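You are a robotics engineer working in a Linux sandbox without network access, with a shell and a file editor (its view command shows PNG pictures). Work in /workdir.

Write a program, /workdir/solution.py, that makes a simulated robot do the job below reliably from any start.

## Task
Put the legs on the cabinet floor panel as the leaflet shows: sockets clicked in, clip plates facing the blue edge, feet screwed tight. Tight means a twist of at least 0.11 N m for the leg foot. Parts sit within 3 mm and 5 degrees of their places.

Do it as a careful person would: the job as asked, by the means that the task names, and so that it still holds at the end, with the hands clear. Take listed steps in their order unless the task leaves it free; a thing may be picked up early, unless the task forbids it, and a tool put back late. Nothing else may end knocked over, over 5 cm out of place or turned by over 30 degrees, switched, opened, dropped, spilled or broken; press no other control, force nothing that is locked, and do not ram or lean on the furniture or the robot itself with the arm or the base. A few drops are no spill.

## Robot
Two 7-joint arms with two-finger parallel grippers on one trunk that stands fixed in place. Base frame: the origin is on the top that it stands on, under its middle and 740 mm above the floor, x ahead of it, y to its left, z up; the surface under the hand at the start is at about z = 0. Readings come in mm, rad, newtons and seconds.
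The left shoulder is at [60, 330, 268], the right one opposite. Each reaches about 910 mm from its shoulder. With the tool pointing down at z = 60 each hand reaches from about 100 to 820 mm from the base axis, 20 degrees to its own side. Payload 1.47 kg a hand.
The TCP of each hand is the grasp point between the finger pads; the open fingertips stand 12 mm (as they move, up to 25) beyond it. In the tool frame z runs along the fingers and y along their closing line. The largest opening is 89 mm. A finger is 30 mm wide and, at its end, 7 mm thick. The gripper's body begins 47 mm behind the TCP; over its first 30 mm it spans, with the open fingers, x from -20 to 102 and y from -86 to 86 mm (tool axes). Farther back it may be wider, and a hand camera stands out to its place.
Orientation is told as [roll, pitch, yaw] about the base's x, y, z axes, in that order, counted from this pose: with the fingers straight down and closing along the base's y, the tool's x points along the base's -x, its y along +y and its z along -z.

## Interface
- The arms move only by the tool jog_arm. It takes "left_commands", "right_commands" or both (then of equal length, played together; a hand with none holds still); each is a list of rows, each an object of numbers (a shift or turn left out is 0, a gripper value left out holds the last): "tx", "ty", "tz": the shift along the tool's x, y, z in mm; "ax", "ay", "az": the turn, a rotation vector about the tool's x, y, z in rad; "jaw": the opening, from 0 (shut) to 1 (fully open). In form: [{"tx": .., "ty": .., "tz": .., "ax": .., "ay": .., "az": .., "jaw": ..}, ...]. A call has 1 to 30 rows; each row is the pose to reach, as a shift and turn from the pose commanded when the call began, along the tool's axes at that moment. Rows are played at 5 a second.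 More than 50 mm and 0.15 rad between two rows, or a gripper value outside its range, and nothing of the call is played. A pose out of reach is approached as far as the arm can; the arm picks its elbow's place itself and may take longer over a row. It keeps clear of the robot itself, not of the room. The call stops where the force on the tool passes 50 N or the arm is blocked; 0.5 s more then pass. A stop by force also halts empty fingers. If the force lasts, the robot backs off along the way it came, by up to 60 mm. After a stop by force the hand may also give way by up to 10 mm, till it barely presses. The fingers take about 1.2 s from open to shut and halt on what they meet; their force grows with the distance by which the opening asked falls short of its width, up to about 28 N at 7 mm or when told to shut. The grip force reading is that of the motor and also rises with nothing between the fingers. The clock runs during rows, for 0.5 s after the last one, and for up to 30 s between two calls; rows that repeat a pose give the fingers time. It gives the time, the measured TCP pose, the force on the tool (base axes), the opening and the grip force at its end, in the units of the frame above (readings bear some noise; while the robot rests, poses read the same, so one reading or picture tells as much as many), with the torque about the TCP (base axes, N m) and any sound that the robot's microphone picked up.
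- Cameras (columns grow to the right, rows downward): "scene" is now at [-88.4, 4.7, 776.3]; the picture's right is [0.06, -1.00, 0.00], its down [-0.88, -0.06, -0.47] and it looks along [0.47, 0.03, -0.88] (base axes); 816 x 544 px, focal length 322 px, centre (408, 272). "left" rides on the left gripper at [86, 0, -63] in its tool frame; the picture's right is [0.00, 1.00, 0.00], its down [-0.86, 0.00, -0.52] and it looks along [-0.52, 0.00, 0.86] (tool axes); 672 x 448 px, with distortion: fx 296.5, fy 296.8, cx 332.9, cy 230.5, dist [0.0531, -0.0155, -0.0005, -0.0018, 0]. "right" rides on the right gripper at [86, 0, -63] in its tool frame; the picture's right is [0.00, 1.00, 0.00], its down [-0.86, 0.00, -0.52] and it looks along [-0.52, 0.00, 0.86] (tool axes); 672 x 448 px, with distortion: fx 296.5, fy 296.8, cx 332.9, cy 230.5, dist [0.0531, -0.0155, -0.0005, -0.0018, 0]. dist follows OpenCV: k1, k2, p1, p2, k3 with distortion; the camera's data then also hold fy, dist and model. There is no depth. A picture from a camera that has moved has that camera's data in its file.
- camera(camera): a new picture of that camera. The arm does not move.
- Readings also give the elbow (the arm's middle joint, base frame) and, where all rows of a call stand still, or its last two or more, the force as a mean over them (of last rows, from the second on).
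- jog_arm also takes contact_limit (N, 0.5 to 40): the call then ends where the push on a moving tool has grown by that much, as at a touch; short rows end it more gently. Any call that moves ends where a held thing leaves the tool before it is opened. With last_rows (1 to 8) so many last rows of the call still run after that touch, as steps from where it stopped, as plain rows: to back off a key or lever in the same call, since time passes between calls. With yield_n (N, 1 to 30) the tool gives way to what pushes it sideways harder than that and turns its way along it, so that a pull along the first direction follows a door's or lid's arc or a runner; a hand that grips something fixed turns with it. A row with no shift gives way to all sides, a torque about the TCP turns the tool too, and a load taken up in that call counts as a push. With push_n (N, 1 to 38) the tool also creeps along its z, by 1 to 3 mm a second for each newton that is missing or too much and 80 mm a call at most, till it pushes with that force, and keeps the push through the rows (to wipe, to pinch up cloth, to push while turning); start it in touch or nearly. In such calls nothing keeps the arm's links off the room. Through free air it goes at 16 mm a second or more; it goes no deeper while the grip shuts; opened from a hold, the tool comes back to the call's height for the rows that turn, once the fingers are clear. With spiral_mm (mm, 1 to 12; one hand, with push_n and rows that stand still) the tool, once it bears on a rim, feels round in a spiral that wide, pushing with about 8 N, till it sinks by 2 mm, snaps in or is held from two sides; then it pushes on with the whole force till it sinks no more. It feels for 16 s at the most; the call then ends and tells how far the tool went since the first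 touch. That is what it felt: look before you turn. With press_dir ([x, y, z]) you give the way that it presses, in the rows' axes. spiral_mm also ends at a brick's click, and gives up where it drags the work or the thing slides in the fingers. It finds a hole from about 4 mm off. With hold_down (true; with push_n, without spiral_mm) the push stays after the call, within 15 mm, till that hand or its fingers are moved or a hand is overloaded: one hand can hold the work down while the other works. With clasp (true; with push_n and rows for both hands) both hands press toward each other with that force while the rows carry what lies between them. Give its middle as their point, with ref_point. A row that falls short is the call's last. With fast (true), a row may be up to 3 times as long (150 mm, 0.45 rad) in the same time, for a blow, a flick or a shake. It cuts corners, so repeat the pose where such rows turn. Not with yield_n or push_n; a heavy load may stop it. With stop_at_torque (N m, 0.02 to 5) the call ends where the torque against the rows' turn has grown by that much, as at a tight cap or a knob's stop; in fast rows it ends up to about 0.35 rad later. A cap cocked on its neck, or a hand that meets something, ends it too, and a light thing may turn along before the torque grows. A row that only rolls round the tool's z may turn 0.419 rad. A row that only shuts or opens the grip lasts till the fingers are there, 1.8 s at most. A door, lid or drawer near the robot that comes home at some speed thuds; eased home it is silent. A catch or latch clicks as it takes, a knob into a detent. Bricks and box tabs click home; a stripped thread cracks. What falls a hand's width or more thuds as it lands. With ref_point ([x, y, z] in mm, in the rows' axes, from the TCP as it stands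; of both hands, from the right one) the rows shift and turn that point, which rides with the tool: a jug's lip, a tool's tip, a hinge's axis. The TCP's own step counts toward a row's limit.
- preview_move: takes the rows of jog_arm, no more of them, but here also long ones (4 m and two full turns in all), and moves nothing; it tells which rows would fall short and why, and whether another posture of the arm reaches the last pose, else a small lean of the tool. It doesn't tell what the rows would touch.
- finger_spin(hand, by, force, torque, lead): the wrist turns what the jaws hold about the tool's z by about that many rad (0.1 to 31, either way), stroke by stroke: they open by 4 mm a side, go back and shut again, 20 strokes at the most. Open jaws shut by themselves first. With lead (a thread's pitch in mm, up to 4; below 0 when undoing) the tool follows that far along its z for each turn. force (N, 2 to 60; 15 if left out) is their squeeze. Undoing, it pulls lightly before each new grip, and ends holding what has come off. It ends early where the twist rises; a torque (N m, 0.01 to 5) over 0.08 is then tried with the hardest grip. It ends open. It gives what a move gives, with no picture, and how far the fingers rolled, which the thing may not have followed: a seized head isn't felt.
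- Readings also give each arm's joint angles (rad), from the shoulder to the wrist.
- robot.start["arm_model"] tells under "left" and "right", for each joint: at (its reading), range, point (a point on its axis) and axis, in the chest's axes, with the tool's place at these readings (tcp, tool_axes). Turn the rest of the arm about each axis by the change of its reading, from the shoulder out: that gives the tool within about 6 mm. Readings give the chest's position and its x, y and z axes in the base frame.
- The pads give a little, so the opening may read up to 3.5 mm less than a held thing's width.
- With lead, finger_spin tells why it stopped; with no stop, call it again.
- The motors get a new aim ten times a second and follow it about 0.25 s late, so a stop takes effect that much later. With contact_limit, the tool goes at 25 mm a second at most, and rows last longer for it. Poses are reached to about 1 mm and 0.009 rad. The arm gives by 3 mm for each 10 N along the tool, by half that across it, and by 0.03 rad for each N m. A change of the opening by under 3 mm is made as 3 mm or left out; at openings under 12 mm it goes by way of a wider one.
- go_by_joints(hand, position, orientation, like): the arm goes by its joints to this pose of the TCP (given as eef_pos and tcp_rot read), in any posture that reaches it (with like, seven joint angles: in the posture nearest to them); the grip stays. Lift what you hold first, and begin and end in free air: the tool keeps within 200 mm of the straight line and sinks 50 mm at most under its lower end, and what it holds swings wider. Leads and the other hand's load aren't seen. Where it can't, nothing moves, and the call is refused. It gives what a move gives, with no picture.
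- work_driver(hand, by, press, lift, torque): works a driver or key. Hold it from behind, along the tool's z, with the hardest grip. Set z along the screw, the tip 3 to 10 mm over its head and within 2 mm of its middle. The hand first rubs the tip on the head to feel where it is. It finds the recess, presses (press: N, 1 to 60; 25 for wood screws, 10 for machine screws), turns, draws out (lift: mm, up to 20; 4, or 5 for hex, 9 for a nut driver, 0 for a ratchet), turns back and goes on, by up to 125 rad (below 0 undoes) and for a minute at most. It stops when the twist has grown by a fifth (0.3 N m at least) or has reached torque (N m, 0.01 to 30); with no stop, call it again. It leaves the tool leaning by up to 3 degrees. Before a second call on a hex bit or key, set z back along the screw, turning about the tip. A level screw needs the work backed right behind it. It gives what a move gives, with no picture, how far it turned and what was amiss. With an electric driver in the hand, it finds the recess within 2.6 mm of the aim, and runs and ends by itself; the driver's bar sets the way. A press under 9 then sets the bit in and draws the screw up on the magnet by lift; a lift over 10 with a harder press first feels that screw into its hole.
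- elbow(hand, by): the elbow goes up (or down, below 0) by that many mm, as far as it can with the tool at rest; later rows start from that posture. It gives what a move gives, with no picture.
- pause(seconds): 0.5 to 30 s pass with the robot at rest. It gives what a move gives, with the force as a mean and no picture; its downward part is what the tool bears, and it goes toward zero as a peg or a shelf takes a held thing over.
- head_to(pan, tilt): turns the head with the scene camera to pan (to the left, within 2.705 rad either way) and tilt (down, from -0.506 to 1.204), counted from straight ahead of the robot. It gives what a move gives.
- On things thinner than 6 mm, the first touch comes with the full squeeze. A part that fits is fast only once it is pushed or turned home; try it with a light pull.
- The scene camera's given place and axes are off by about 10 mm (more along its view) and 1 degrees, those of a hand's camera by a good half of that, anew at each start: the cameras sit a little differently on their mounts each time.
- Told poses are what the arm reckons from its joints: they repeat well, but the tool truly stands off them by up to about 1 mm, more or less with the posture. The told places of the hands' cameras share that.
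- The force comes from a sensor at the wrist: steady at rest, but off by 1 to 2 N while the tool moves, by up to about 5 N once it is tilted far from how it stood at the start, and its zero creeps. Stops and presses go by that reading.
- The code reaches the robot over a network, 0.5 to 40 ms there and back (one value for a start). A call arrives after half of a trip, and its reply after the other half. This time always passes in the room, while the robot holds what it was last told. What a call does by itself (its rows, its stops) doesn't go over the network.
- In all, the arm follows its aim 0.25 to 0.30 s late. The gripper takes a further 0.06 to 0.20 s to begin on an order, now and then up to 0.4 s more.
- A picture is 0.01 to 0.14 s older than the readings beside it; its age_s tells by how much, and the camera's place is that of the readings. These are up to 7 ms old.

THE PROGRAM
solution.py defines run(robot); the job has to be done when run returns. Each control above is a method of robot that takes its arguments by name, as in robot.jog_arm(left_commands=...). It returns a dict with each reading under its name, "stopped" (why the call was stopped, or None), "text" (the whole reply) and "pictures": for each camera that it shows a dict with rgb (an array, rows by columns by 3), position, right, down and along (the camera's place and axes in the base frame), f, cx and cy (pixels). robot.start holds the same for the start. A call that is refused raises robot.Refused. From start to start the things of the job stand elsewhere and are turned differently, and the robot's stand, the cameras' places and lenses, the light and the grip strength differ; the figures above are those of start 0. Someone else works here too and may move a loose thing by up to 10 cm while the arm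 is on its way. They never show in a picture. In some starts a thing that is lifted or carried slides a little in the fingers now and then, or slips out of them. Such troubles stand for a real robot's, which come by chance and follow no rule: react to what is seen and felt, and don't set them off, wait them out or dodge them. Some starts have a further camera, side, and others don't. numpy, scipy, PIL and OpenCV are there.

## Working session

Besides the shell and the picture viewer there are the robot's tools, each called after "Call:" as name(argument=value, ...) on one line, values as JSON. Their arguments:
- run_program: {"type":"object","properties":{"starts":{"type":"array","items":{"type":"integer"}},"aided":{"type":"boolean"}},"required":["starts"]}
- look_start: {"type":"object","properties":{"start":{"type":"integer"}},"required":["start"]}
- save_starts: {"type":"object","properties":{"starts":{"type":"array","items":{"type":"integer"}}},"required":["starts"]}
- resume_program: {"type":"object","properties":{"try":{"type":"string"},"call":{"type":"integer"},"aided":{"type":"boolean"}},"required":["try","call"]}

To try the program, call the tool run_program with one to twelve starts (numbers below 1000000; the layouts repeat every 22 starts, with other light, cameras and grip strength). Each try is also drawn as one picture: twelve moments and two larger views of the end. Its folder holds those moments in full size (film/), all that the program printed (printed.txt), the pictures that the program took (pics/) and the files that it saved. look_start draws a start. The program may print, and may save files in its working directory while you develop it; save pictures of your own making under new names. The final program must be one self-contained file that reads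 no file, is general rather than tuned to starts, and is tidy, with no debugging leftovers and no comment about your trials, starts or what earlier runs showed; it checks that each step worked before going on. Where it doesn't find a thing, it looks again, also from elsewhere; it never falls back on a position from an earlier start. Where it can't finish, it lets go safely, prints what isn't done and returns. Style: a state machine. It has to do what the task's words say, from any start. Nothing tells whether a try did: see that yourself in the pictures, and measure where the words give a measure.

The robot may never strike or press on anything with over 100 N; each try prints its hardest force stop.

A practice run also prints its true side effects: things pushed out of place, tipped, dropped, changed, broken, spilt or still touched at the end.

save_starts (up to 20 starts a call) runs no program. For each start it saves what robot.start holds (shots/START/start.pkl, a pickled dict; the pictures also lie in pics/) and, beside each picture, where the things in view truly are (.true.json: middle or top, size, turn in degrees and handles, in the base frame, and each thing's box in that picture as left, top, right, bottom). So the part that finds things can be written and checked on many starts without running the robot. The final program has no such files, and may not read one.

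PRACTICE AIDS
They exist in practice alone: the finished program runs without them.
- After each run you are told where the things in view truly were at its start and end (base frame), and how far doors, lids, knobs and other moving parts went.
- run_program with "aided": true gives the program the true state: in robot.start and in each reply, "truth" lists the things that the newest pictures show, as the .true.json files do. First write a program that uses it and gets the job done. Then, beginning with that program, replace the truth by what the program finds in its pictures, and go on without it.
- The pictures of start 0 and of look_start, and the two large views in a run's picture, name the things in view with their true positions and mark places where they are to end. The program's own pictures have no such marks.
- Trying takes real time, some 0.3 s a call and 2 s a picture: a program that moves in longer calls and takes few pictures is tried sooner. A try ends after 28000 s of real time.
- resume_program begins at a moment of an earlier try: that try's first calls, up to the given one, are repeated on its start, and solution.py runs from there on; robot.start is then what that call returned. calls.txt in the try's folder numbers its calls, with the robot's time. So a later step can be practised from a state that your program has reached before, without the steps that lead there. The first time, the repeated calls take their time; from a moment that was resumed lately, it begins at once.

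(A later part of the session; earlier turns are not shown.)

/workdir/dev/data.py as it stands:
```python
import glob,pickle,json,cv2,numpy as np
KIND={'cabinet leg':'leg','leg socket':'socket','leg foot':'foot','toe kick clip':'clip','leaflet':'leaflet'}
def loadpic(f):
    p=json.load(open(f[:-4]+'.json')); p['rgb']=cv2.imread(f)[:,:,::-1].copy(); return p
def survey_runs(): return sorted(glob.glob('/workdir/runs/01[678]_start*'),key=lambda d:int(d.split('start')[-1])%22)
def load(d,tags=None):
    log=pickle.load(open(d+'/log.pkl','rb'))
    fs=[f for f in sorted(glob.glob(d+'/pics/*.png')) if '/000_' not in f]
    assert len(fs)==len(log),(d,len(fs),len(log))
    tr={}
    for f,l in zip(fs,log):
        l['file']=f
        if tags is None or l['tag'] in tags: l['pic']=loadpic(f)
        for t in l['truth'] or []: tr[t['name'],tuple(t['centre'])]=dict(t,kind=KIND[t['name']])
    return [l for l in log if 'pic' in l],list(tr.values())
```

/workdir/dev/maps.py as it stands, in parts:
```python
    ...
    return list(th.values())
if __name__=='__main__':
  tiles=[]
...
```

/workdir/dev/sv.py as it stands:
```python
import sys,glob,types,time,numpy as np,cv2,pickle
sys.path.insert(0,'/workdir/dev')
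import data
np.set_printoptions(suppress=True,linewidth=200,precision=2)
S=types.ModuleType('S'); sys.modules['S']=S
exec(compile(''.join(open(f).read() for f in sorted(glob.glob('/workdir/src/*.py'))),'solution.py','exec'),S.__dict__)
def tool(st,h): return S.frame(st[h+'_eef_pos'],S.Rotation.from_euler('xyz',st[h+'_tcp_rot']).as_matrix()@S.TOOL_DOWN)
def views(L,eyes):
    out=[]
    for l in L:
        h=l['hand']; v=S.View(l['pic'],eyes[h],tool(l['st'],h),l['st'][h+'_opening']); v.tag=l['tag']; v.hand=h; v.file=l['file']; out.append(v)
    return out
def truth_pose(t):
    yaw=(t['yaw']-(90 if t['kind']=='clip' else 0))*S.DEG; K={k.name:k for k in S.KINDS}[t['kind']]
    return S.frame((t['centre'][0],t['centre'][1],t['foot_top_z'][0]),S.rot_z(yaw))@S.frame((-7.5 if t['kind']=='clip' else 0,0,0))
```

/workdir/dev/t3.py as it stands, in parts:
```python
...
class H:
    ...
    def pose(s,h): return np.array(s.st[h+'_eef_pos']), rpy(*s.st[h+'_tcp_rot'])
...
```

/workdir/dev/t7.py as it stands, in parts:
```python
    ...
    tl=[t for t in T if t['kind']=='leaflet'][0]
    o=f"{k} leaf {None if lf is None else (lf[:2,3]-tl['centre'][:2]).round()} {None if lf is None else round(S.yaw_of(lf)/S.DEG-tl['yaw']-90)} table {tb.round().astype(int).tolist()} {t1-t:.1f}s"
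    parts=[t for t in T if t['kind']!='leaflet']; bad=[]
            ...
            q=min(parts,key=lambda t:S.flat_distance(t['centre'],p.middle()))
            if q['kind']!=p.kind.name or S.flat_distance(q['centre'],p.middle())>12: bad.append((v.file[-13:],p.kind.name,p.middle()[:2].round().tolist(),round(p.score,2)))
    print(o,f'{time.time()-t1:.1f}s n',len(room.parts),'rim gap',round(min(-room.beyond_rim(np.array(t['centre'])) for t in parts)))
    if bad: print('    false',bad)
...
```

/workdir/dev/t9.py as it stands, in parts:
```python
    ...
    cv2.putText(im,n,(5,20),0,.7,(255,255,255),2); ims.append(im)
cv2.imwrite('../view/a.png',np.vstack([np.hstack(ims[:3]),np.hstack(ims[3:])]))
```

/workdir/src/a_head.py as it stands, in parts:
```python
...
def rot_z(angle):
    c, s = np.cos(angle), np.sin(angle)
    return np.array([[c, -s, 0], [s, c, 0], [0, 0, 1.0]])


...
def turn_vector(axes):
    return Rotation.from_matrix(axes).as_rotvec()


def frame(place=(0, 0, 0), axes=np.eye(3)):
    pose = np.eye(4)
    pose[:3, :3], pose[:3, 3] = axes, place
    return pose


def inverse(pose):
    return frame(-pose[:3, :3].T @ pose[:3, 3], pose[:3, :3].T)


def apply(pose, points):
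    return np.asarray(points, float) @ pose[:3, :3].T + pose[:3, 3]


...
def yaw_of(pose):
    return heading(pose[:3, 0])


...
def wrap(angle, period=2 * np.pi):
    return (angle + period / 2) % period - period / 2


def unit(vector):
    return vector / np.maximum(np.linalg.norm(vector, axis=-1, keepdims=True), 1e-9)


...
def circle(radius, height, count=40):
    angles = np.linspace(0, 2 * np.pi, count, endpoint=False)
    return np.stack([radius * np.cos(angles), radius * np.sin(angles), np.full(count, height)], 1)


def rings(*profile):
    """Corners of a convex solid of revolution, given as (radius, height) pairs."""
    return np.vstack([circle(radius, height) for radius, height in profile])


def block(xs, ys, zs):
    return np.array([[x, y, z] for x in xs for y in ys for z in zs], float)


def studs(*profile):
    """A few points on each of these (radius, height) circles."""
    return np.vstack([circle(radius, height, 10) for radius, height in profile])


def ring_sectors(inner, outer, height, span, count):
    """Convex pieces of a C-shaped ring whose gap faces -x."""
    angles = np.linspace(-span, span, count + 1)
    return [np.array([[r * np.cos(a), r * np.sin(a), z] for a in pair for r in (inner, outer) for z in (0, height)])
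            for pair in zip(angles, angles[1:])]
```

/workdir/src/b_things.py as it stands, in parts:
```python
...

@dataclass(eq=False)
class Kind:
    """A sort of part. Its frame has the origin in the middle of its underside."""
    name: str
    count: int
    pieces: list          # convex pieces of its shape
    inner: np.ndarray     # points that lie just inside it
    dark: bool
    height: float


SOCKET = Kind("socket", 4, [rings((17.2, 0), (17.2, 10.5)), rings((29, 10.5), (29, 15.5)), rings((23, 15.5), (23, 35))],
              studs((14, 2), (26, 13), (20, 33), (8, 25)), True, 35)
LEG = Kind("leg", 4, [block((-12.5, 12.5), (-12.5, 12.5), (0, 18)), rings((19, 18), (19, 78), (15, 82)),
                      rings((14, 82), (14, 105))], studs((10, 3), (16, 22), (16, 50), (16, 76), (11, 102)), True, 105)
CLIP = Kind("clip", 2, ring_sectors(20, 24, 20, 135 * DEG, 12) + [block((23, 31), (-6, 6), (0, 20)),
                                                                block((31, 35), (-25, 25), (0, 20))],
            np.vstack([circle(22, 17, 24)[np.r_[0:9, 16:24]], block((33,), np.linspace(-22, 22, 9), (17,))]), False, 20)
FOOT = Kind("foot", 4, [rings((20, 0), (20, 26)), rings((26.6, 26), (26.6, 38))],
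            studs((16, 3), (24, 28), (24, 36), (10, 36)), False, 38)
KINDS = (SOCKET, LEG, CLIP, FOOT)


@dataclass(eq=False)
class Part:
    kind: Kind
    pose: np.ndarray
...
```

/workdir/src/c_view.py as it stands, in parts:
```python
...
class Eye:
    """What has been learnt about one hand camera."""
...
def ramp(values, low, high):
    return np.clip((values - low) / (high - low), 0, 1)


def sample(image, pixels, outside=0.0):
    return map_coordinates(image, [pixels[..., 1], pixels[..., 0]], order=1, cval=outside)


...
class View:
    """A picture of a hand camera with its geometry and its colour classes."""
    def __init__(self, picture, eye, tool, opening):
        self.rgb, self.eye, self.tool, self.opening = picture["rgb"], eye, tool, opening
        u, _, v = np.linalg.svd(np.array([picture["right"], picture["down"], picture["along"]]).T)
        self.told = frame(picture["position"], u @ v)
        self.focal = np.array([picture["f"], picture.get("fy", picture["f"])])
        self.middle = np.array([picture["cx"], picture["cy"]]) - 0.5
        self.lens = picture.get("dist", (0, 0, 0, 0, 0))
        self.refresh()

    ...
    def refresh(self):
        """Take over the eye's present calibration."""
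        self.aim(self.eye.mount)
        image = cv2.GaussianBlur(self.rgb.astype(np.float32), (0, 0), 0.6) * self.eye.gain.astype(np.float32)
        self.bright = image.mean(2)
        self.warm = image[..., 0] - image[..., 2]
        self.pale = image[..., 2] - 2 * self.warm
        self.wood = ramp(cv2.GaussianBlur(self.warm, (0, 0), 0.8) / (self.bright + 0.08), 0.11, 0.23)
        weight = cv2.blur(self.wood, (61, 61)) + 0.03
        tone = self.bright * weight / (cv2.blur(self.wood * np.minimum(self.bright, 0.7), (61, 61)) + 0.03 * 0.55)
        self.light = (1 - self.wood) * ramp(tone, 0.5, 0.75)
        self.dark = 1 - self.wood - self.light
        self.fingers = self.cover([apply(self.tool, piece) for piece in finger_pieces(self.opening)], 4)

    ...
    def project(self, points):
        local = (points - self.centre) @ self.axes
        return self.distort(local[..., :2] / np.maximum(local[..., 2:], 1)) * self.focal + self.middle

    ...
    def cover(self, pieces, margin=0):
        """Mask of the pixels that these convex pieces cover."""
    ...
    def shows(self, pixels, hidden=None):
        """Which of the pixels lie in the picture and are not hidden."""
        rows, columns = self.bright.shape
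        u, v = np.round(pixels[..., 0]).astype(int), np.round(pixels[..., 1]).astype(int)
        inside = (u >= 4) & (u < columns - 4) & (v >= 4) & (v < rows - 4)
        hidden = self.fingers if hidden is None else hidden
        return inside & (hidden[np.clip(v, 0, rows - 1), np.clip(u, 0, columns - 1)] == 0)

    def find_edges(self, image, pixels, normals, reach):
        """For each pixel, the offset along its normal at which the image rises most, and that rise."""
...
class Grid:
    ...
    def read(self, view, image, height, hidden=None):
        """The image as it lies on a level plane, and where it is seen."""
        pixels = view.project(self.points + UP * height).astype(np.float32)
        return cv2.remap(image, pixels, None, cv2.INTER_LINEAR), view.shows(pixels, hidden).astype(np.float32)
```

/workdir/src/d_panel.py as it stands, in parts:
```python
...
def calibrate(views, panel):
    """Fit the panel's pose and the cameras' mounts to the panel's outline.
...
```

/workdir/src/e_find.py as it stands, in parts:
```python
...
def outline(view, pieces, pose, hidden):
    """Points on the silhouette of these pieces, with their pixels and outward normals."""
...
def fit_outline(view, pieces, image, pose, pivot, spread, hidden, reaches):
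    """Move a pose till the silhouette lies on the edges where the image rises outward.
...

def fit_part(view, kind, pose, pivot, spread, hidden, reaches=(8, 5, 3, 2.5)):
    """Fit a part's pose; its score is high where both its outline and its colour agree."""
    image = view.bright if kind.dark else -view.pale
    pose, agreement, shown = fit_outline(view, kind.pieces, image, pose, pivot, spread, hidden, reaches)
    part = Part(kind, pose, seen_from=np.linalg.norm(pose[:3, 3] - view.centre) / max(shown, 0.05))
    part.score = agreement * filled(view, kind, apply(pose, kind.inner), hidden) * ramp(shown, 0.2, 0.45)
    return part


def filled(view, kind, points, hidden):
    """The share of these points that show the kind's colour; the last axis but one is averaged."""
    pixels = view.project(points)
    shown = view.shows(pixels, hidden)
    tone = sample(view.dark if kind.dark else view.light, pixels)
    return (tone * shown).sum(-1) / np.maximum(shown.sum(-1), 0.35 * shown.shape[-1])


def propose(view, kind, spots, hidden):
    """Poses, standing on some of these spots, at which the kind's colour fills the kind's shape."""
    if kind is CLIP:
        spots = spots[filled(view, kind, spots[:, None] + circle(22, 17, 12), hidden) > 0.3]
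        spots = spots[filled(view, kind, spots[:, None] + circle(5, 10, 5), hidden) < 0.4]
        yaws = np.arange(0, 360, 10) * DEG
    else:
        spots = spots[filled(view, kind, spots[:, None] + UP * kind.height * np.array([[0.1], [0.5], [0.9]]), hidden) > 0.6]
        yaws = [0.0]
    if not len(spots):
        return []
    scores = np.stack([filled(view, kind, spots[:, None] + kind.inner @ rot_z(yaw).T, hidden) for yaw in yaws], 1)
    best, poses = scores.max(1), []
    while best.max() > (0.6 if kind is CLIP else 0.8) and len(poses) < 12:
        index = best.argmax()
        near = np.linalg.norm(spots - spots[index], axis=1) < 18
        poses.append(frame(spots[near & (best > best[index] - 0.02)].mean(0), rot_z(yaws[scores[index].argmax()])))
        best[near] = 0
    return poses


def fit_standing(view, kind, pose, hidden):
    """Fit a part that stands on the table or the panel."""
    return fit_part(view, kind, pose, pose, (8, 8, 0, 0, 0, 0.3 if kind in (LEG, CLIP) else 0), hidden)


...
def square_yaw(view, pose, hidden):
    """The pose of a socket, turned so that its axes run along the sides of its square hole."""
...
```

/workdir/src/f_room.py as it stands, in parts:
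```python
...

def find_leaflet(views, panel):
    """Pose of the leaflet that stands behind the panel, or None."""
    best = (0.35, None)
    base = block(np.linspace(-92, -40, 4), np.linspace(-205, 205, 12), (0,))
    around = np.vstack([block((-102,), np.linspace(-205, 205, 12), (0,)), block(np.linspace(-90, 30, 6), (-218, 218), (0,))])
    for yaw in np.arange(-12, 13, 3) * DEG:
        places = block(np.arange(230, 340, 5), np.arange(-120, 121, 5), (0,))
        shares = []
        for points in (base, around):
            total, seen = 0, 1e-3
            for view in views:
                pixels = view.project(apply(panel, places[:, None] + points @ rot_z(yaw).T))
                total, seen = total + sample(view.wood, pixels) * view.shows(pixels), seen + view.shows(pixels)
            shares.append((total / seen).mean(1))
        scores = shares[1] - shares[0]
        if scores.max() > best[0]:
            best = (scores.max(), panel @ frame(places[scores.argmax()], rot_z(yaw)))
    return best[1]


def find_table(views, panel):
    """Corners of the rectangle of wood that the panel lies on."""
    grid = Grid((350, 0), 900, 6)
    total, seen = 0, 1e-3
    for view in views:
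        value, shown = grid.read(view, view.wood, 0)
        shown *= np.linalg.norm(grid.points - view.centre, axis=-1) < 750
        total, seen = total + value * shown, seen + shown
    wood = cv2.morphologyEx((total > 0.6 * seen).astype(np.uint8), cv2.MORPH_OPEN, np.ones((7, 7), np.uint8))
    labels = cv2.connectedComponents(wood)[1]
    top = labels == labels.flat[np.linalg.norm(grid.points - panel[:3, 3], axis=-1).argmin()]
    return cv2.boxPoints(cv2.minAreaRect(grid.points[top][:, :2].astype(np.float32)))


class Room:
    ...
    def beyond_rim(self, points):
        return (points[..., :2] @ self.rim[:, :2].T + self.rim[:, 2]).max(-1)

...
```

View /workdir/view/a.png

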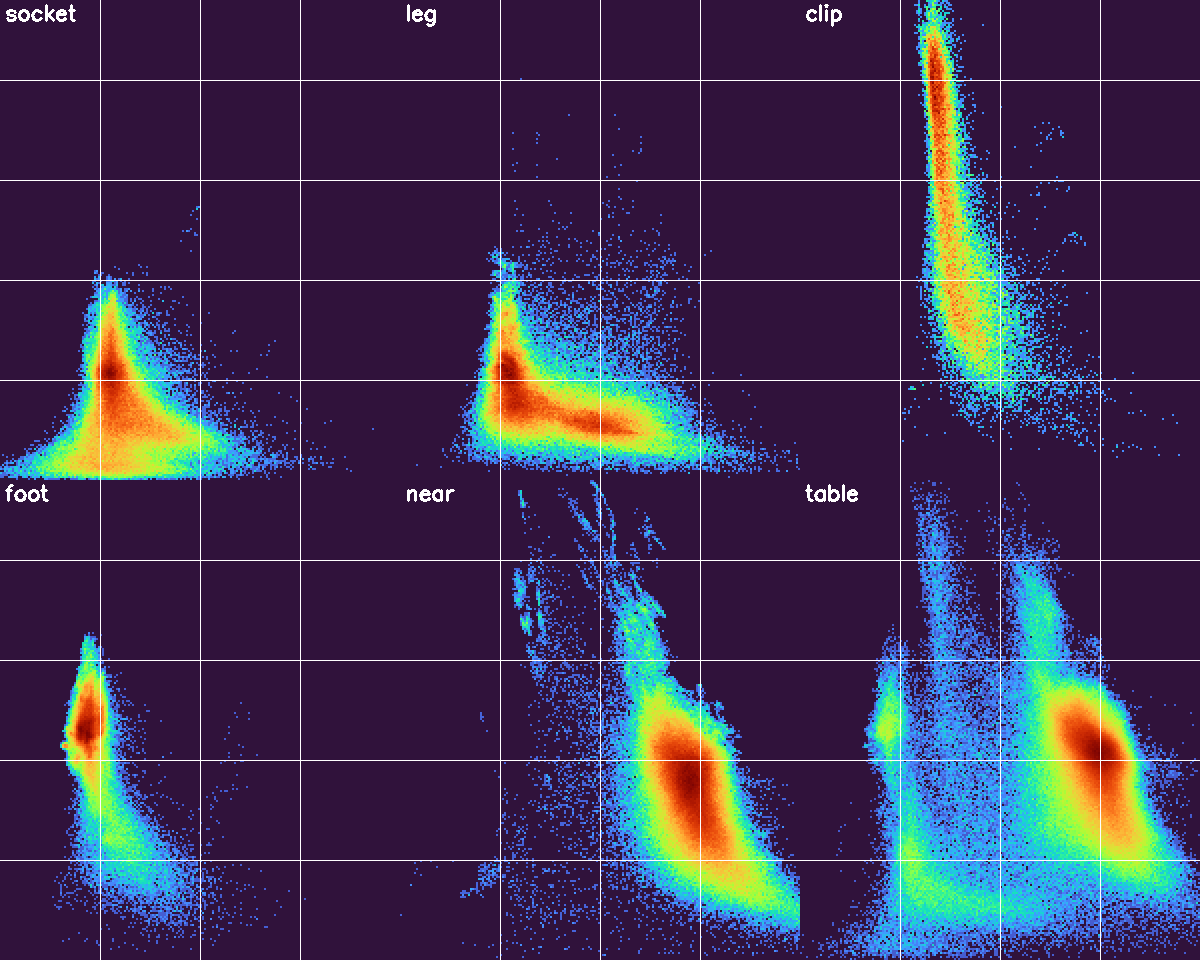

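```bash
cd /workdir; python3 - <<'E'
s=open('src/c_view.py').read()
i=s.index("        self.wood = ramp("); j=s.index("        self.fingers = ")
s=s[:i]+'''        self.wood = ramp(cv2.GaussianBlur(self.warm, (0, 0), 0.6) / np.maximum(self.bright, 0.34), 0.2, 0.28)
        weight = cv2.blur(self.wood, (81, 81)) + 0.03
        tone = self.bright * weight / (cv2.blur(self.wood * np.minimum(self.bright, 0.65), (81, 81)) + 0.03 * 0.55)
        self.light = (1 - self.wood) * ramp(tone, 0.6, 0.8)
        self.dark = (1 - self.wood) * (1 - ramp(tone, 0.8, 1.05))
'''+s[j:]
open('src/c_view.py','w').write(s)
s=open('src/b_things.py').read()
s=s.replace("circle(22, 17, 24)","circle(22, 19, 24)").replace("np.linspace(-22, 22, 9), (17,))","np.linspace(-22, 22, 9), (19,))")
s=s.replace("studs((16, 3), (24, 28), (24, 36), (10, 36))","studs((24, 38), (16, 38), (8, 38))")
open('src/b_things.py','w').write(s)
s=open('src/e_find.py').read()
s=s.replace("spots[:, None] + UP * kind.height * np.array([[0.1], [0.5], [0.9]]), hidden) > 0.6]","spots[:, None] + kind.inner[::7], hidden) > 0.6]").replace("circle(22, 17, 12)","circle(22, 19, 12)")
open('src/e_find.py','w').write(s)
s=open('src/f_room.py').read()
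i=s.index("def find_leaflet"); j=s.index("def find_table")
s=s[:i]+'''def find_leaflet(views, panel):
    """Pose of the leaflet that stands behind the panel, or None."""
    along, back = np.linspace(-200, 200, 9), np.linspace(-85, 10, 4)
    paper = np.vstack([block((-94,), along, (5,)), block(back, (-206, 206), (0,))])
    wood = np.vstack([block((-102,), along, (0,)), block(back, (-215, 215), (0,))])
    places = block(np.arange(225, 330, 4), np.arange(-110, 111, 4), (0,))
    best = (0.3, None)
    for yaw in np.arange(-9, 9.1, 1.5) * DEG:
        shares = []
        for points in (paper, wood):
            total, seen = 0, 1e-3
            for view in views:
                pixels = view.project(apply(panel, places[:, None] + points @ rot_z(yaw).T))
                total, seen = total + sample(view.wood, pixels) * view.shows(pixels), seen + view.shows(pixels)
            shares.append((total / seen).mean(1))
        scores = shares[1] - shares[0]
        if scores.max() > best[0]:
            best = (scores.max(), panel @ frame(places[scores.argmax()], rot_z(yaw)))
    return best[1]


'''+s[j:]
open('src/f_room.py','w').write(s)
s=open('dev/t7.py').read()
s=s.replace(' table {tb.round().astype(int).tolist()}',' table {np.linalg.norm(tb[1:3]-tb[:2],axis=1).round()}').replace("round(p.score,2)","float(round(p.score,2))").replace(",'rim gap',round(min(-room.beyond_rim(np.array(t['centre'])) for t in parts))","")
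open('dev/t7.py','w').write(s)
E
cd dev; python3 t7.py 0 1 2 3 11 13 21
```

```text
0 leaf [4. 0.] 0 table [ 792. 1200.] 0.6s 3.3s n 14
    weak foot [236.0, -417.0, 19.0] 0.7
1 leaf [3. 1.] 1 table [ 792. 1212.] 0.6s 3.3s n 14
2 leaf [1. 2.] 1 table [1200.  798.] 0.6s 3.1s n 14
3 leaf [ 3. -0.] 0 table [ 792. 1194.] 0.6s 3.2s n 14
11 leaf [-0.  1.] 0 table [ 792. 1200.] 0.6s 2.9s n 14
    false [('037_right.png', 'leg', [244.0, -159.0], 0.57), ('039_right.png', 'leg', [254.0, -157.0], 0.55)]
13 leaf [3. 1.] 0 table [1197.  834.] 0.6s 3.2s n 14
    false [('038_right.png', 'leg', [478.0, -328.0], 0.54)]
    weak clip [541.0, -460.0, 10.0] 0.67
    MISSED socket [483.0, -321.0, 18.0]
    weak socket [635.0, -238.0, 18.0] 0.69
21 leaf [4. 2.] -1 table [ 798. 1200.] 0.6s 3.3s n 14
    false [('038_right.png', 'leg', [347.0, -400.0], 0.52), ('040_right.png', 'socket', [455.0, -325.0], 0.57)]
```

```bash
cd /workdir; ls runs/00[489]*/*.pkl runs/01[05]*/*.pkl | sed 's/runs.//;s/_start0//' | tr '\n' ' '; cd dev; cat > t10.py <<'E'
from sv import *
def old(f,eye):
    d=pickle.load(open(f,'rb')); p=d['pic']; h=d['hand']
    cam=np.array(p['position']); A=np.array([p['right'],p['down'],p['along']]).T
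    loc=np.array([[0,1,0],[-.857,0,-.515],[-.515,0,.857]]).T; R=A@np.linalg.inv(loc); u,_,v=np.linalg.svd(R); R=u@v
    return S.View(p,eye,S.frame(cam-R@[86,0,-63],R),88.8)
if __name__=='__main__':
    fs=sorted(glob.glob('../runs/00[489]*/v*.pkl')+glob.glob('../runs/01[05]*/v*.pkl')); ims=[]
    for f in fs:
        im=cv2.resize(pickle.load(open(f,'rb'))['pic']['rgb'][:,:,::-1],None,fx=.36,fy=.36,interpolation=3); cv2.putText(im,f[8:11]+f.split('/')[-1][1:-4].replace('right','r'),(2,12),0,.4,(0,0,255)); ims.append(im)
    while len(ims)%8: ims.append(ims[0]*0)
    cv2.imwrite('../view/a.png',np.vstack([np.hstack(ims[i:i+8]) for i in range(0,len(ims),8)]))
E
python3 t10.py
```

```text
008/v001_right_sock.pkl 008/v002_right_sock.pkl 008/v003_right_sockheld.pkl 008/v004_right_sockheld.pkl 008/v005_left_socket.pkl 008/v006_right_socket.pkl 008/v007_left_socket.pkl 008/v008_right_sockheld.pkl 008/v009_right_sockheld.pkl 008/v010_right_sockheld.pkl 008/v011_right_sockheld.pkl 008/v012_right_sockin.pkl 009/v001_right_leg.pkl 009/v002_right_leg.pkl 009/v003_right_legheld.pkl 009/v004_left_leg.pkl 009/v005_right_leg.pkl 009/v006_left_leg.pkl 009/v007_right_legheld.pkl 009/v008_right_legheld.pkl 009/v009_right_legheld.pkl 009/v010_right_legheld.pkl 009/v011_right_legin.pkl 009/v012_right_clip.pkl 009/v013_right_clip.pkl 009/v014_right_clipheld.pkl 009/v015_right_clipheld.pkl 009/v016_right_clipheld.pkl 009/v017_right_clipheld.pkl 009/v018_right_clipheld.pkl 010/v001_right_cliprel.pkl 010/v002_right_clipon.pkl 010/v003_right_foot.pkl 010/v004_right_foot.pkl 010/v005_right_footheld.pkl 010/v006_left_foot.pkl 010/v007_left_foot.pkl 010/v008_right_footheld.pkl 010/v009_right_footheld.pkl 010/v010_right_footheld.pkl 010/v011_right_spin.pkl 010/v012_right_spin.pkl 010/v013_right_spin.pkl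 015/v001_right_plate.pkl 015/v002_right_plate.pkl 015/v003_right_plate.pkl 015/v004_right_plate.pkl 015/v005_right_plate.pkl 
```

View /workdir/view/a.png

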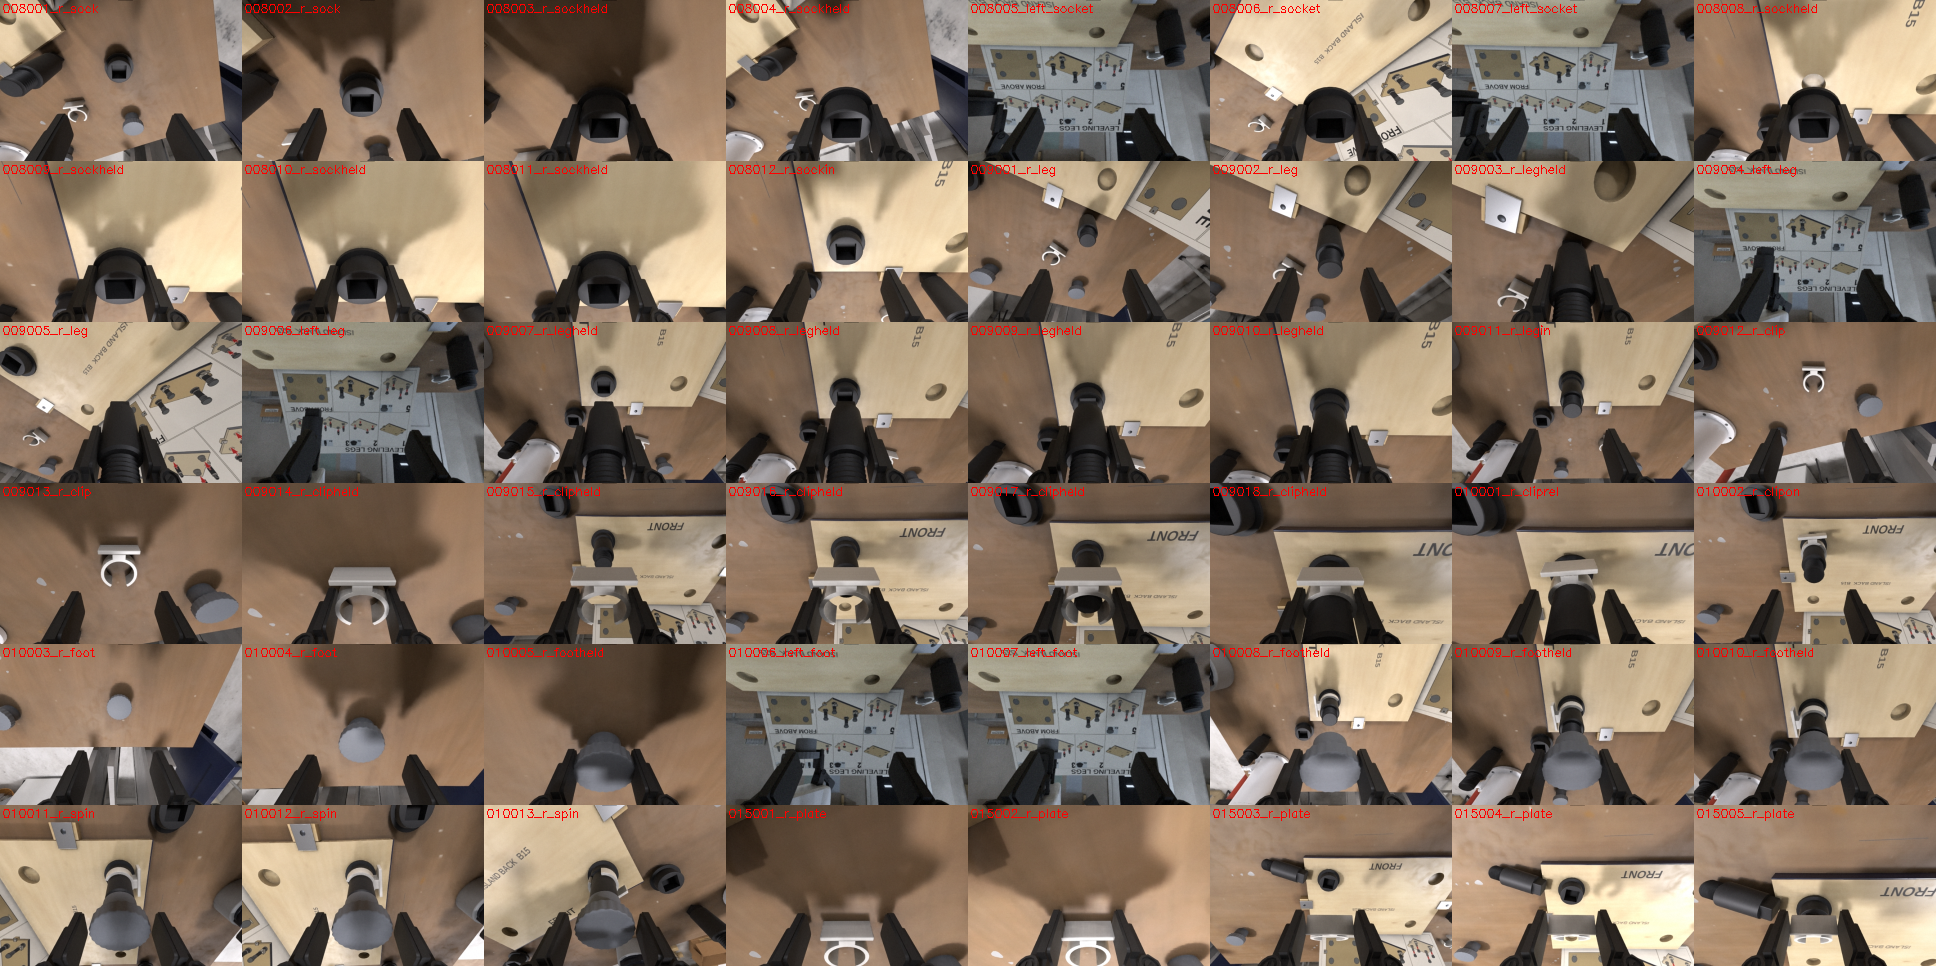

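```bash
cd /workdir/dev; cat > t11.py <<'E'
from t10 import *
eye=S.Eye()
def V(code,op=88.8):
    f=glob.glob(f'../runs/{code[:3]}*/v{code[3:]}_right*.pkl')[0]; v=old(f,eye); v.opening=op; v.refresh(); return v
P=S.frame((360,70,0))
cal=[V(c,60) for c in('008006','008012','009005','009007','009008','009011','010002','010008','015003','009015','010011')]
for _ in range(2): P,ok=S.calibrate(cal,P)
def draw(v,kind,pose,hid,s=4,w=110):
    pts,px,n,sh=S.outline(v,kind.pieces,pose,hid); c=v.project(S.apply(pose,[0,0,kind.height/2])).astype(int); x0,y0=np.clip(c-w,0,np.array([672,448])-2*w)
    im=cv2.resize((255*(v.rgb[y0:y0+2*w,x0:x0+2*w,::-1]/255.)**.55).astype(np.uint8),(660,660),interpolation=cv2.INTER_CUBIC); s=330/w
    for p in px: cv2.circle(im,tuple((((p-[x0,y0]+.5)*s-.5)*16).astype(int).tolist()),16,(0,255,0),-1,cv2.LINE_AA,4)
    return im
if __name__=='__main__':
    print(P[:2,3],ok,eye.mount[:3],eye.mount[3:]/S.DEG)
    ims=[]
    for code,kind,g,w in(('008002',S.SOCKET,(549,-232,0,0),80),('009002',S.LEG,(443,-160,0,0),90),('009013',S.CLIP,None,80),('010004',S.FOOT,(502,-388,0,0),90)):
        v=V(code); g=g or (*v.tool[:2,3],0,0); pose=S.frame(g[:3],S.rot_z(S.yaw_of(v.tool)))
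        p=S.fit_standing(v,kind,pose,v.fingers); p=S.fit_standing(v,kind,p.pose,v.fingers); print(code,p.pose[:3,3],round(S.yaw_of(p.pose)/S.DEG,1),round(p.score,2),v.tool[:3,3]); ims.append(draw(v,kind,p.pose,v.fingers,w=w))
    for code,kind,z,op,w in(('008008',S.SOCKET,42,46,110),('009007',S.LEG,75,38,120),('009015',S.CLIP,35,48,110),('010008',S.FOOT,43,52.8,110),('008009',S.SOCKET,42,46,110)):
        v=V(code,op); pose=S.frame(v.tool[:3,3]-[0,0,z],S.rot_z(S.yaw_of(v.tool)))
        p=S.fit_part(v,kind,pose,v.tool,(1,.3,.3,0,.01,.3 if kind in(S.LEG,S.CLIP) else 0),v.fingers); l=S.inverse(v.tool)@p.pose
        print(code,l[:3,3],S.turn_vector(l[:3,:3]@np.diag([1,-1,-1]))/S.DEG,round(p.score,2)); ims.append(draw(v,kind,p.pose,v.fingers,w=w))
    cv2.imwrite('../view/a.png',np.vstack([np.hstack(ims[i:i+3]) for i in (0,3,6)]))
E
python3 t11.py
```

```text
[359.78  69.29] 0.8956043956043956 [-1.66 -2.16  8.92] [ 0.37  0.66 -0.16]
008002 [ 548.34 -231.55    0.  ] 60.0 0.47 [ 548.05 -232.07   75.07]
009002 [ 441.98 -158.52    0.  ] 111.1 0.45 [ 442.11 -159.78  135.48]
009013 [ 390.5  -294.74    0.  ] 69.7 0.55 [ 391.22 -295.01   80.97]
010004 [ 501.15 -388.45    0.  ] 89.8 0.87 [ 500.94 -387.84   79.76]
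008008 [-0.58 -0.13 42.84] [ 0.08  1.1  -0.  ] 0.9
009007 [ 0.17 -0.07 74.99] [-0.06  0.39  0.27] 0.81
009015 [ 0.06  0.19 35.01] [-0.17  0.3  -2.04] 0.06
010008 [-0.46  0.03 43.34] [-0.18 -0.11 -0.  ] 0.86
008009 [-0.5  -0.09 42.81] [-0.    1.01  0.  ] 0.91
```

View /workdir/view/a.png

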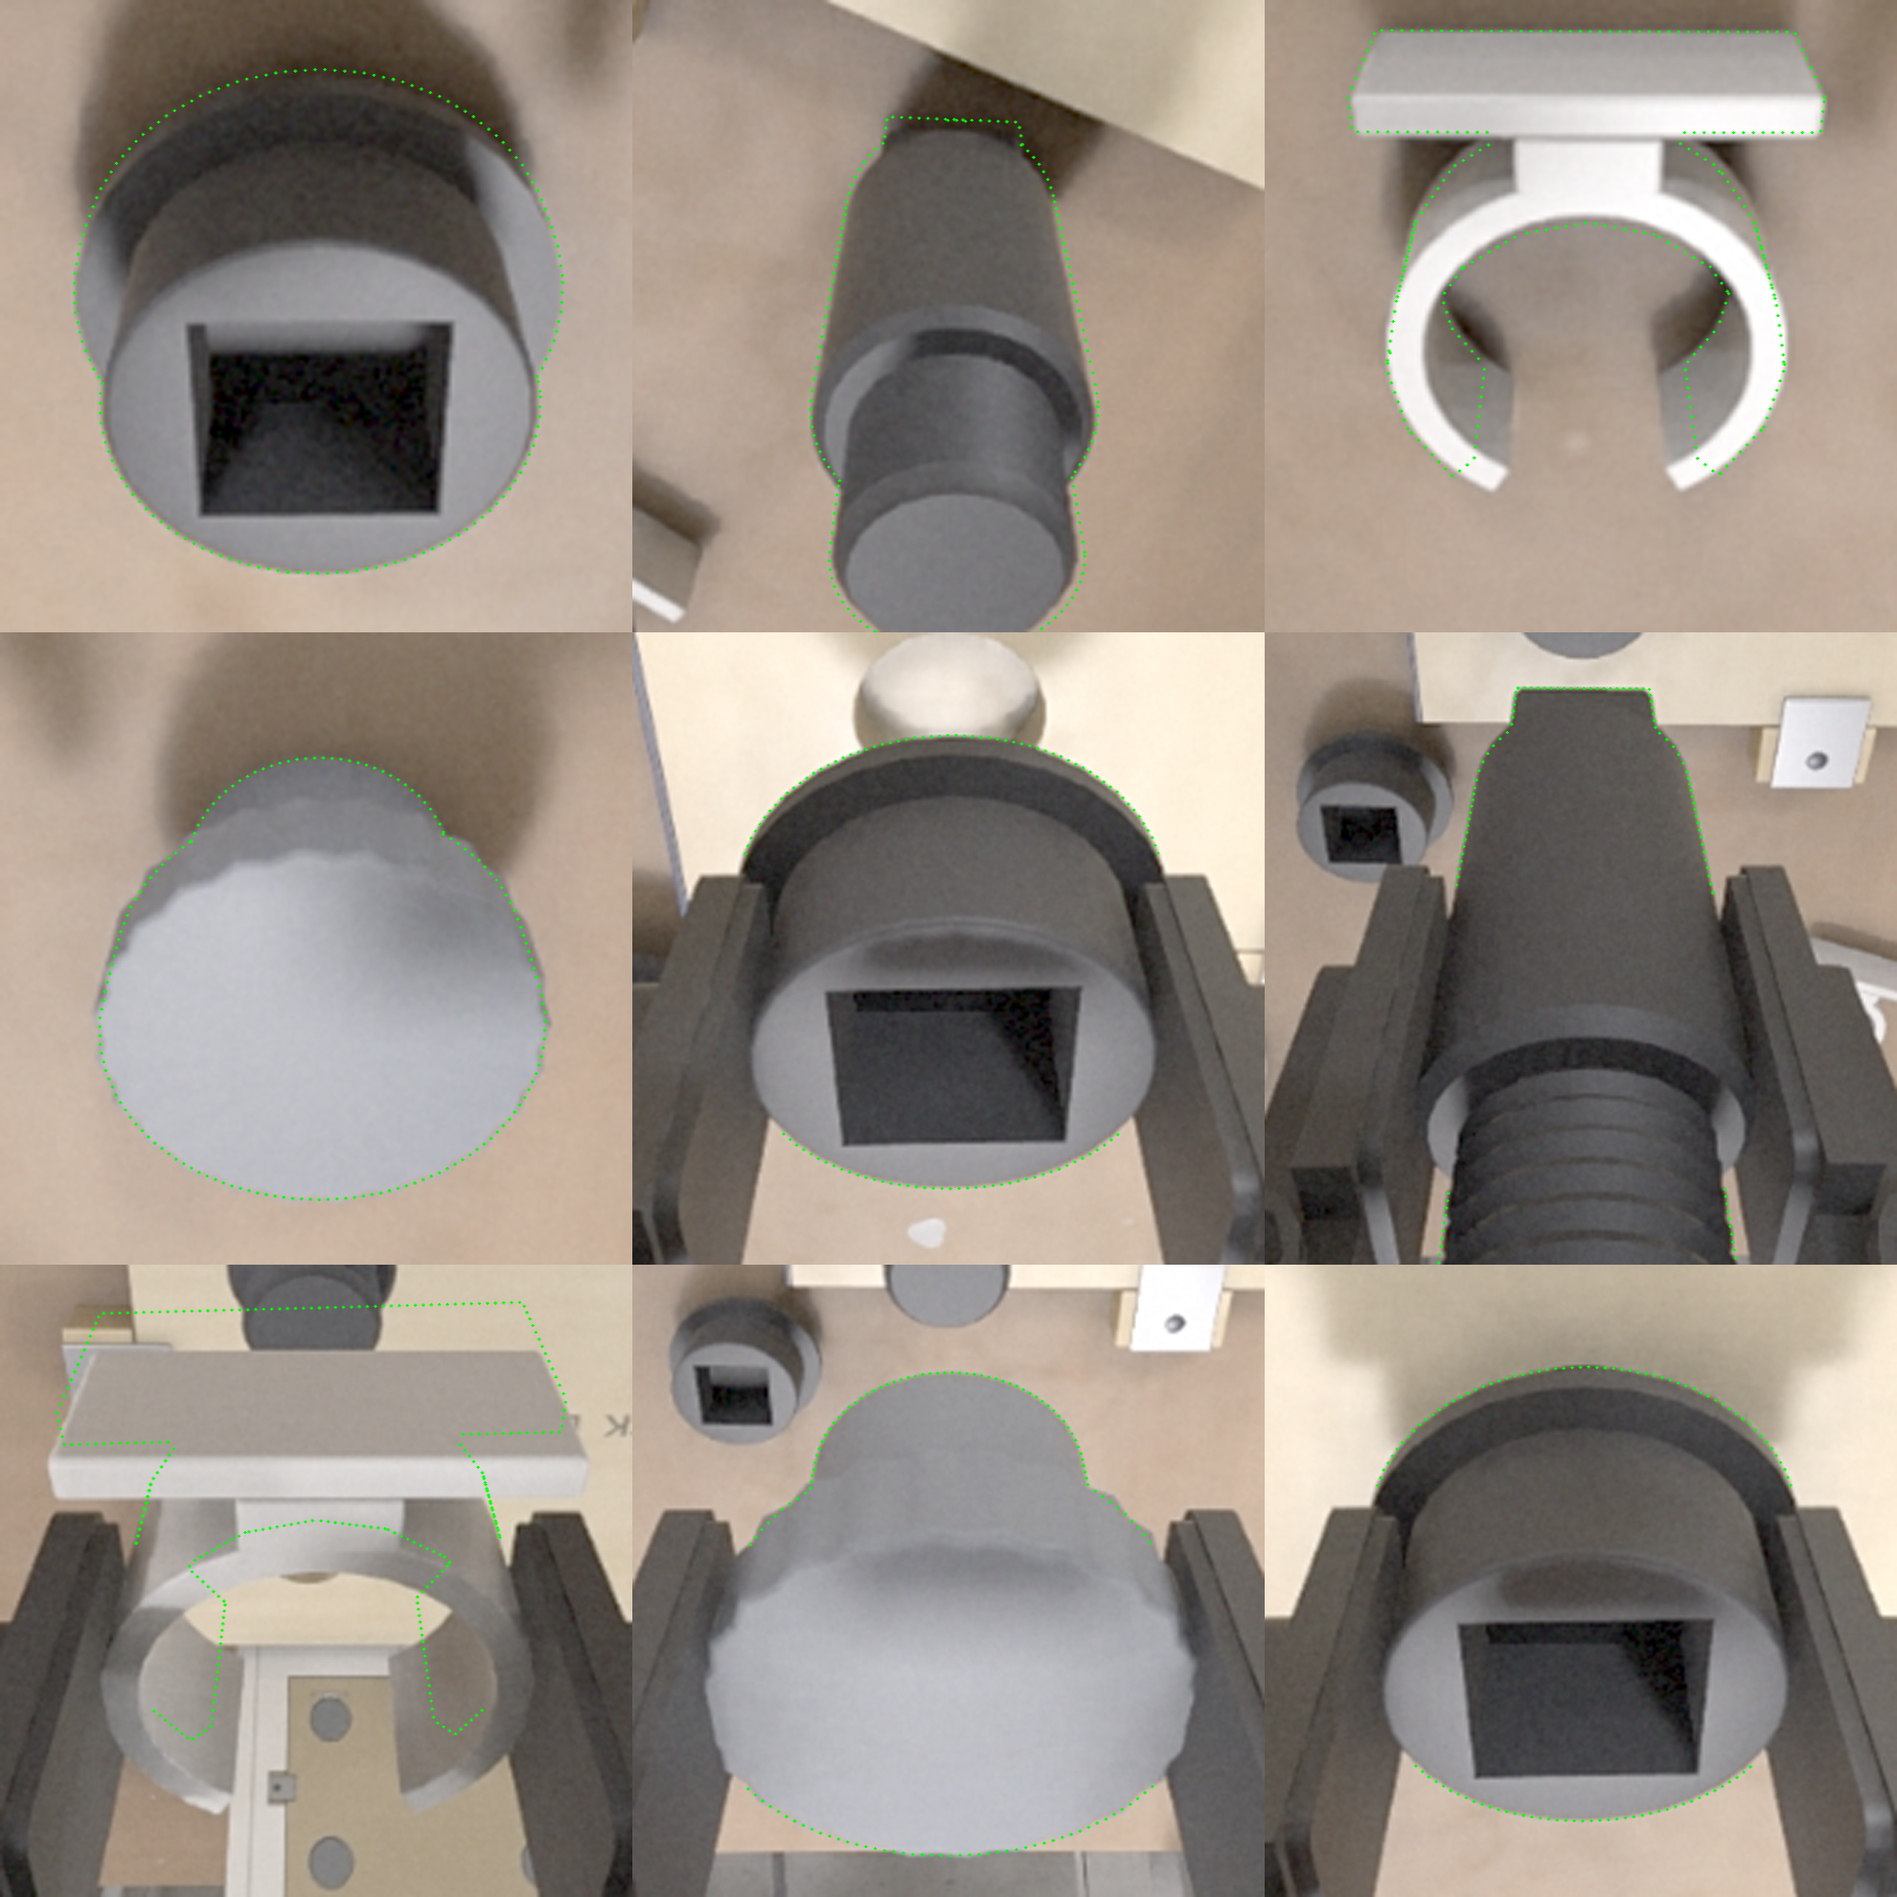

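```bash
cd /workdir; python3 - <<'E'
s=open('src/b_things.py').read()
i=s.index("@dataclass(eq=False)\nclass Kind"); j=s.index("KINDS = ")
s=s[:i]+'''@dataclass(eq=False)
class Kind:
    """A sort of part. Its frame has the origin in the middle of its underside."""
    name: str
    count: int
    height: float
    darkness: float       # how much darker than wood it is; below 0 it is lighter
    pieces: list          # convex pieces of its shape
    inner: np.ndarray     # points that lie just inside it
    marks: np.ndarray     # points at which it is surely dark, or surely light


SOCKET = Kind("socket", 4, 35, 0.5,
              [rings((17.2, 0), (17.2, 10.5)), rings((29, 10.5), (29, 15.5)), rings((23, 15.5), (23, 35))],
              studs((14, 2), (26, 13), (20, 33)), studs((7, 35)))
LEG = Kind("leg", 4, 105, 0.5,
           [block((-12.5, 12.5), (-12.5, 12.5), (0, 18)), rings((19, 18), (19, 78), (16, 81)),
            rings((14, 81), (14, 102), (12, 105))],
           studs((10, 3), (16, 22), (16, 50), (16, 76), (11, 102)), studs((14, 30), (14, 70)))
CLIP_TOP = np.vstack([circle(22, 19, 24)[np.r_[0:10, 15:24]], block((33,), np.linspace(-22, 22, 9), (19,))])
CLIP = Kind("clip", 2, 20, -0.25,
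            ring_sectors(19.7, 24, 20, 150 * DEG, 14) + [block((22, 31), (-8, 8), (0, 20)), block((30.5, 35), (-25, 25), (0, 20))],
            CLIP_TOP, CLIP_TOP)
FOOT = Kind("foot", 4, 38, 0.0, [rings((20, 0), (20, 26)), rings((26.6, 26), (26.6, 38))],
            studs((16, 3), (24, 28), (24, 37)), studs((18, 38), (8, 38)))
'''+s[j:]
open('src/b_things.py','w').write(s)
s=open('src/c_view.py').read()
s=s.replace("        self.pale = image[..., 2] - 2 * self.warm\n","")
open('src/c_view.py','w').write(s)
s=open('src/e_find.py').read()
i=s.index("def fit_part"); j=s.index("def fit_standing")
s=s[:i]+'''def fit_part(view, kind, pose, pivot, spread, hidden, reaches=(8, 5, 3, 2.5)):
    """Fit a part's pose; its score is high where both its outline and its colours agree."""
    image = view.warm + kind.darkness * view.bright
    pose, agreement, shown = fit_outline(view, kind.pieces, image, pose, pivot, spread, hidden, reaches)
    colours = likeness(view, kind, pose[None, :3, 3], pose[:3, :3], hidden)[0]
    return Part(kind, pose, agreement * colours * ramp(shown, 0.2, 0.45),
                np.linalg.norm(pose[:3, 3] - view.centre) / max(shown, 0.05))


def mean_at(view, image, points, hidden):
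    """The image's mean at these sets of points; it shrinks where few of a set are shown."""
    pixels = view.project(points)
    shown = view.shows(pixels, hidden)
    return (sample(image, pixels) * shown).sum(-1) / np.maximum(shown.sum(-1), 0.35 * shown.shape[-1])


def likeness(view, kind, places, axes, hidden):
    """How well the colours agree with a part of this kind at each of these places."""
    not_wood = mean_at(view, 1 - view.wood, places[:, None] + kind.inner @ axes.T, hidden)
    tone = mean_at(view, view.dark if kind.darkness > 0 else view.light, places[:, None] + kind.marks @ axes.T, hidden)
    return not_wood * ramp(tone, 0.4, 0.8)


def propose(view, kind, spots, hidden):
    """Poses, standing on some of these spots, at which the colours agree with the kind."""
    if kind is CLIP:
        spots = spots[mean_at(view, view.light, spots[:, None] + circle(22, 19, 12), hidden) > 0.4]
        spots = spots[mean_at(view, view.light, spots[:, None] + circle(5, 10, 5), hidden) < 0.4]
        yaws = np.arange(0, 360, 10) * DEG
    else:
        spots = spots[mean_at(view, 1 - view.wood, spots[:, None] + kind.inner[::7], hidden) > 0.6]
        yaws = [0.0]
    if not len(spots):
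        return []
    scores = np.stack([likeness(view, kind, spots, rot_z(yaw), hidden) for yaw in yaws], 1)
    best, poses = scores.max(1), []
    while best.max() > (0.5 if kind is CLIP else 0.7) and len(poses) < 12:
        index = best.argmax()
        near = np.linalg.norm(spots - spots[index], axis=1) < 18
        poses.append(frame(spots[near & (best > best[index] - 0.02)].mean(0), rot_z(yaws[scores[index].argmax()])))
        best[near] = 0
    return poses


'''+s[j:]
open('src/e_find.py','w').write(s)
E
cd dev; cat > t12.py <<'E'
from sv import *
C=pickle.load(open('cal.pkl','rb')); R=data.survey_runs(); K={k.name:k for k in S.KINDS}
D={n:[] for n in K}; E={n:[] for n in K}; Y=[]
for d in R:
    L,T=data.load(d,['cal0','cal1','cal2','cal3','park','vert0','vert100','vert-100']); eyes={h:S.Eye(*C[d]['eyes'][h]) for h in S.HANDS}; V=views(L,eyes); P=C[d]['panel']
    lf=[t for t in T if t['kind']=='leaflet'][0]; lf=S.frame((*lf['centre'][:2],0),S.rot_z((lf['yaw']+90)*S.DEG))
    for v in V:
        hid=v.fingers|v.cover(S.MAST+S.ARM_FEET+[S.apply(lf,S.LEAFLET)]+[S.apply(P,c) for c in S.CLAMPS],3)
        for t in T:
            if t['kind']=='leaflet' or t['tilt']: continue
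            k=K[t['kind']]; pose=truth_pose(t); dist=np.linalg.norm(pose[:3,3]-v.centre)
            if dist>430 or (pose[:3,3]-v.centre)@v.axes[:,2]<100 or not v.shows(v.project(S.apply(pose,k.inner)),hid).all(): continue
            p=S.fit_standing(v,k,pose,hid)
            pts,px,n,sh=S.outline(v,k.pieces,p.pose,hid); off,rise=v.find_edges(v.warm+k.darkness*v.bright,px,n,3)
            ax=S.unit(v.project(S.apply(p.pose,pts+S.UP))-px); g=rise>.5*np.median(rise)
            D[k.name].append(np.c_[np.hypot(pts[:,0],pts[:,1]),pts[:,2],(ax*n).sum(1),off*np.linalg.norm(S.apply(p.pose,pts)-v.centre,axis=1)/296][g])
            E[k.name].append(np.r_[p.pose[:2,3]-pose[:2,3],S.wrap(S.yaw_of(p.pose)-S.yaw_of(pose))/S.DEG,p.score])
            if k is S.SOCKET: Y.append((S.wrap(S.yaw_of(S.square_yaw(v,p.pose,hid))-S.yaw_of(pose),S.QUARTER)/S.DEG,dist))
for n in K:
    e=np.array(E[n]); print(n,len(e),'mean',e.mean(0),'sd',e.std(0),'score pct',np.percentile(e[:,3],[2,10,50]))
    x=np.vstack(D[n]); key=np.c_[np.round(x[:,0]/3)*3,np.round(x[:,1]/4)*4 if n!='leg' else np.round(x[:,1]/6)*6,np.round(x[:,2]*.8)]
    u,inv,c=np.unique(key,axis=0,return_inverse=True,return_counts=True)
    print('  ',' '.join(f'r{a[0]:.0f}z{a[1]:.0f}{"=^v"[int(a[2])]}:{np.median(x[inv.ravel()==i,3]):+.2f}' for i,a in enumerate(u) if c[i]>.015*len(x)))
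Y=np.array(Y); print('square yaw err pct',np.percentile(np.abs(Y[:,0]),[50,90,97,100]),np.median(Y[:,0]))
E
python3 t12.py
```

```text
socket 65 mean [0.29 0.13 0.   0.92] sd [0.82 0.71 0.   0.09] score pct [0.67 0.78 0.96]
   r24z36=:-0.35 r24z36^:-0.29 r30z12v:-0.29 r30z12=:-0.20 r30z16=:-0.22 r30z16^:-0.18
leg 66 mean [-0.05  0.04  0.79  0.84] sd [0.68 0.93 2.91 0.11] score pct [0.55 0.68 0.86]
   r12z108^:-0.12 r15z102=:-0.21 r15z102^:-0.05 r18z18v:-0.07 r18z18=:-0.37 r18z24=:-0.43 r18z30=:-0.40 r18z36=:-0.47 r18z42=:-0.45 r18z48=:-0.45 r18z54=:-0.42 r18z60=:-0.40 r18z66=:-0.37 r18z72=:-0.35 r18z78=:-0.31 r18z78^:-0.24
clip 32 mean [ 0.02  0.21 -0.    0.8 ] sd [0.79 0.96 0.51 0.1 ] score pct [0.6  0.7  0.79]
   r18z0v:-0.40 r18z0=:-0.53 r18z20^:-0.24 r21z0v:-0.33 r21z0=:-0.25 r21z20=:-0.12 r21z20^:-0.08 r24z0v:+0.06 r24z0=:+0.25 r24z4=:+0.06 r24z8=:-0.02 r24z12=:-0.23 r24z16=:-0.34 r24z20=:+0.33 r24z20^:+0.23 r36z20=:-0.36 r36z20^:-0.82 r39z20=:-0.34 r39z20^:-0.71 r42z20=:-0.66 r42z20^:-0.88
foot 65 mean [0.08 0.14 0.   0.89] sd [0.68 0.81 0.   0.12] score pct [0.63 0.69 0.95]
   r21z0v:-0.09 r21z0=:-0.12 r27z24v:+0.33 r27z24=:+0.45 r27z28=:+0.78 r27z32=:+0.96 r27z36=:+0.85 r27z40=:+0.53 r27z40^:+0.15
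square yaw err pct [1.44 4.87 6.4  7.73] -0.19209179209840924
```

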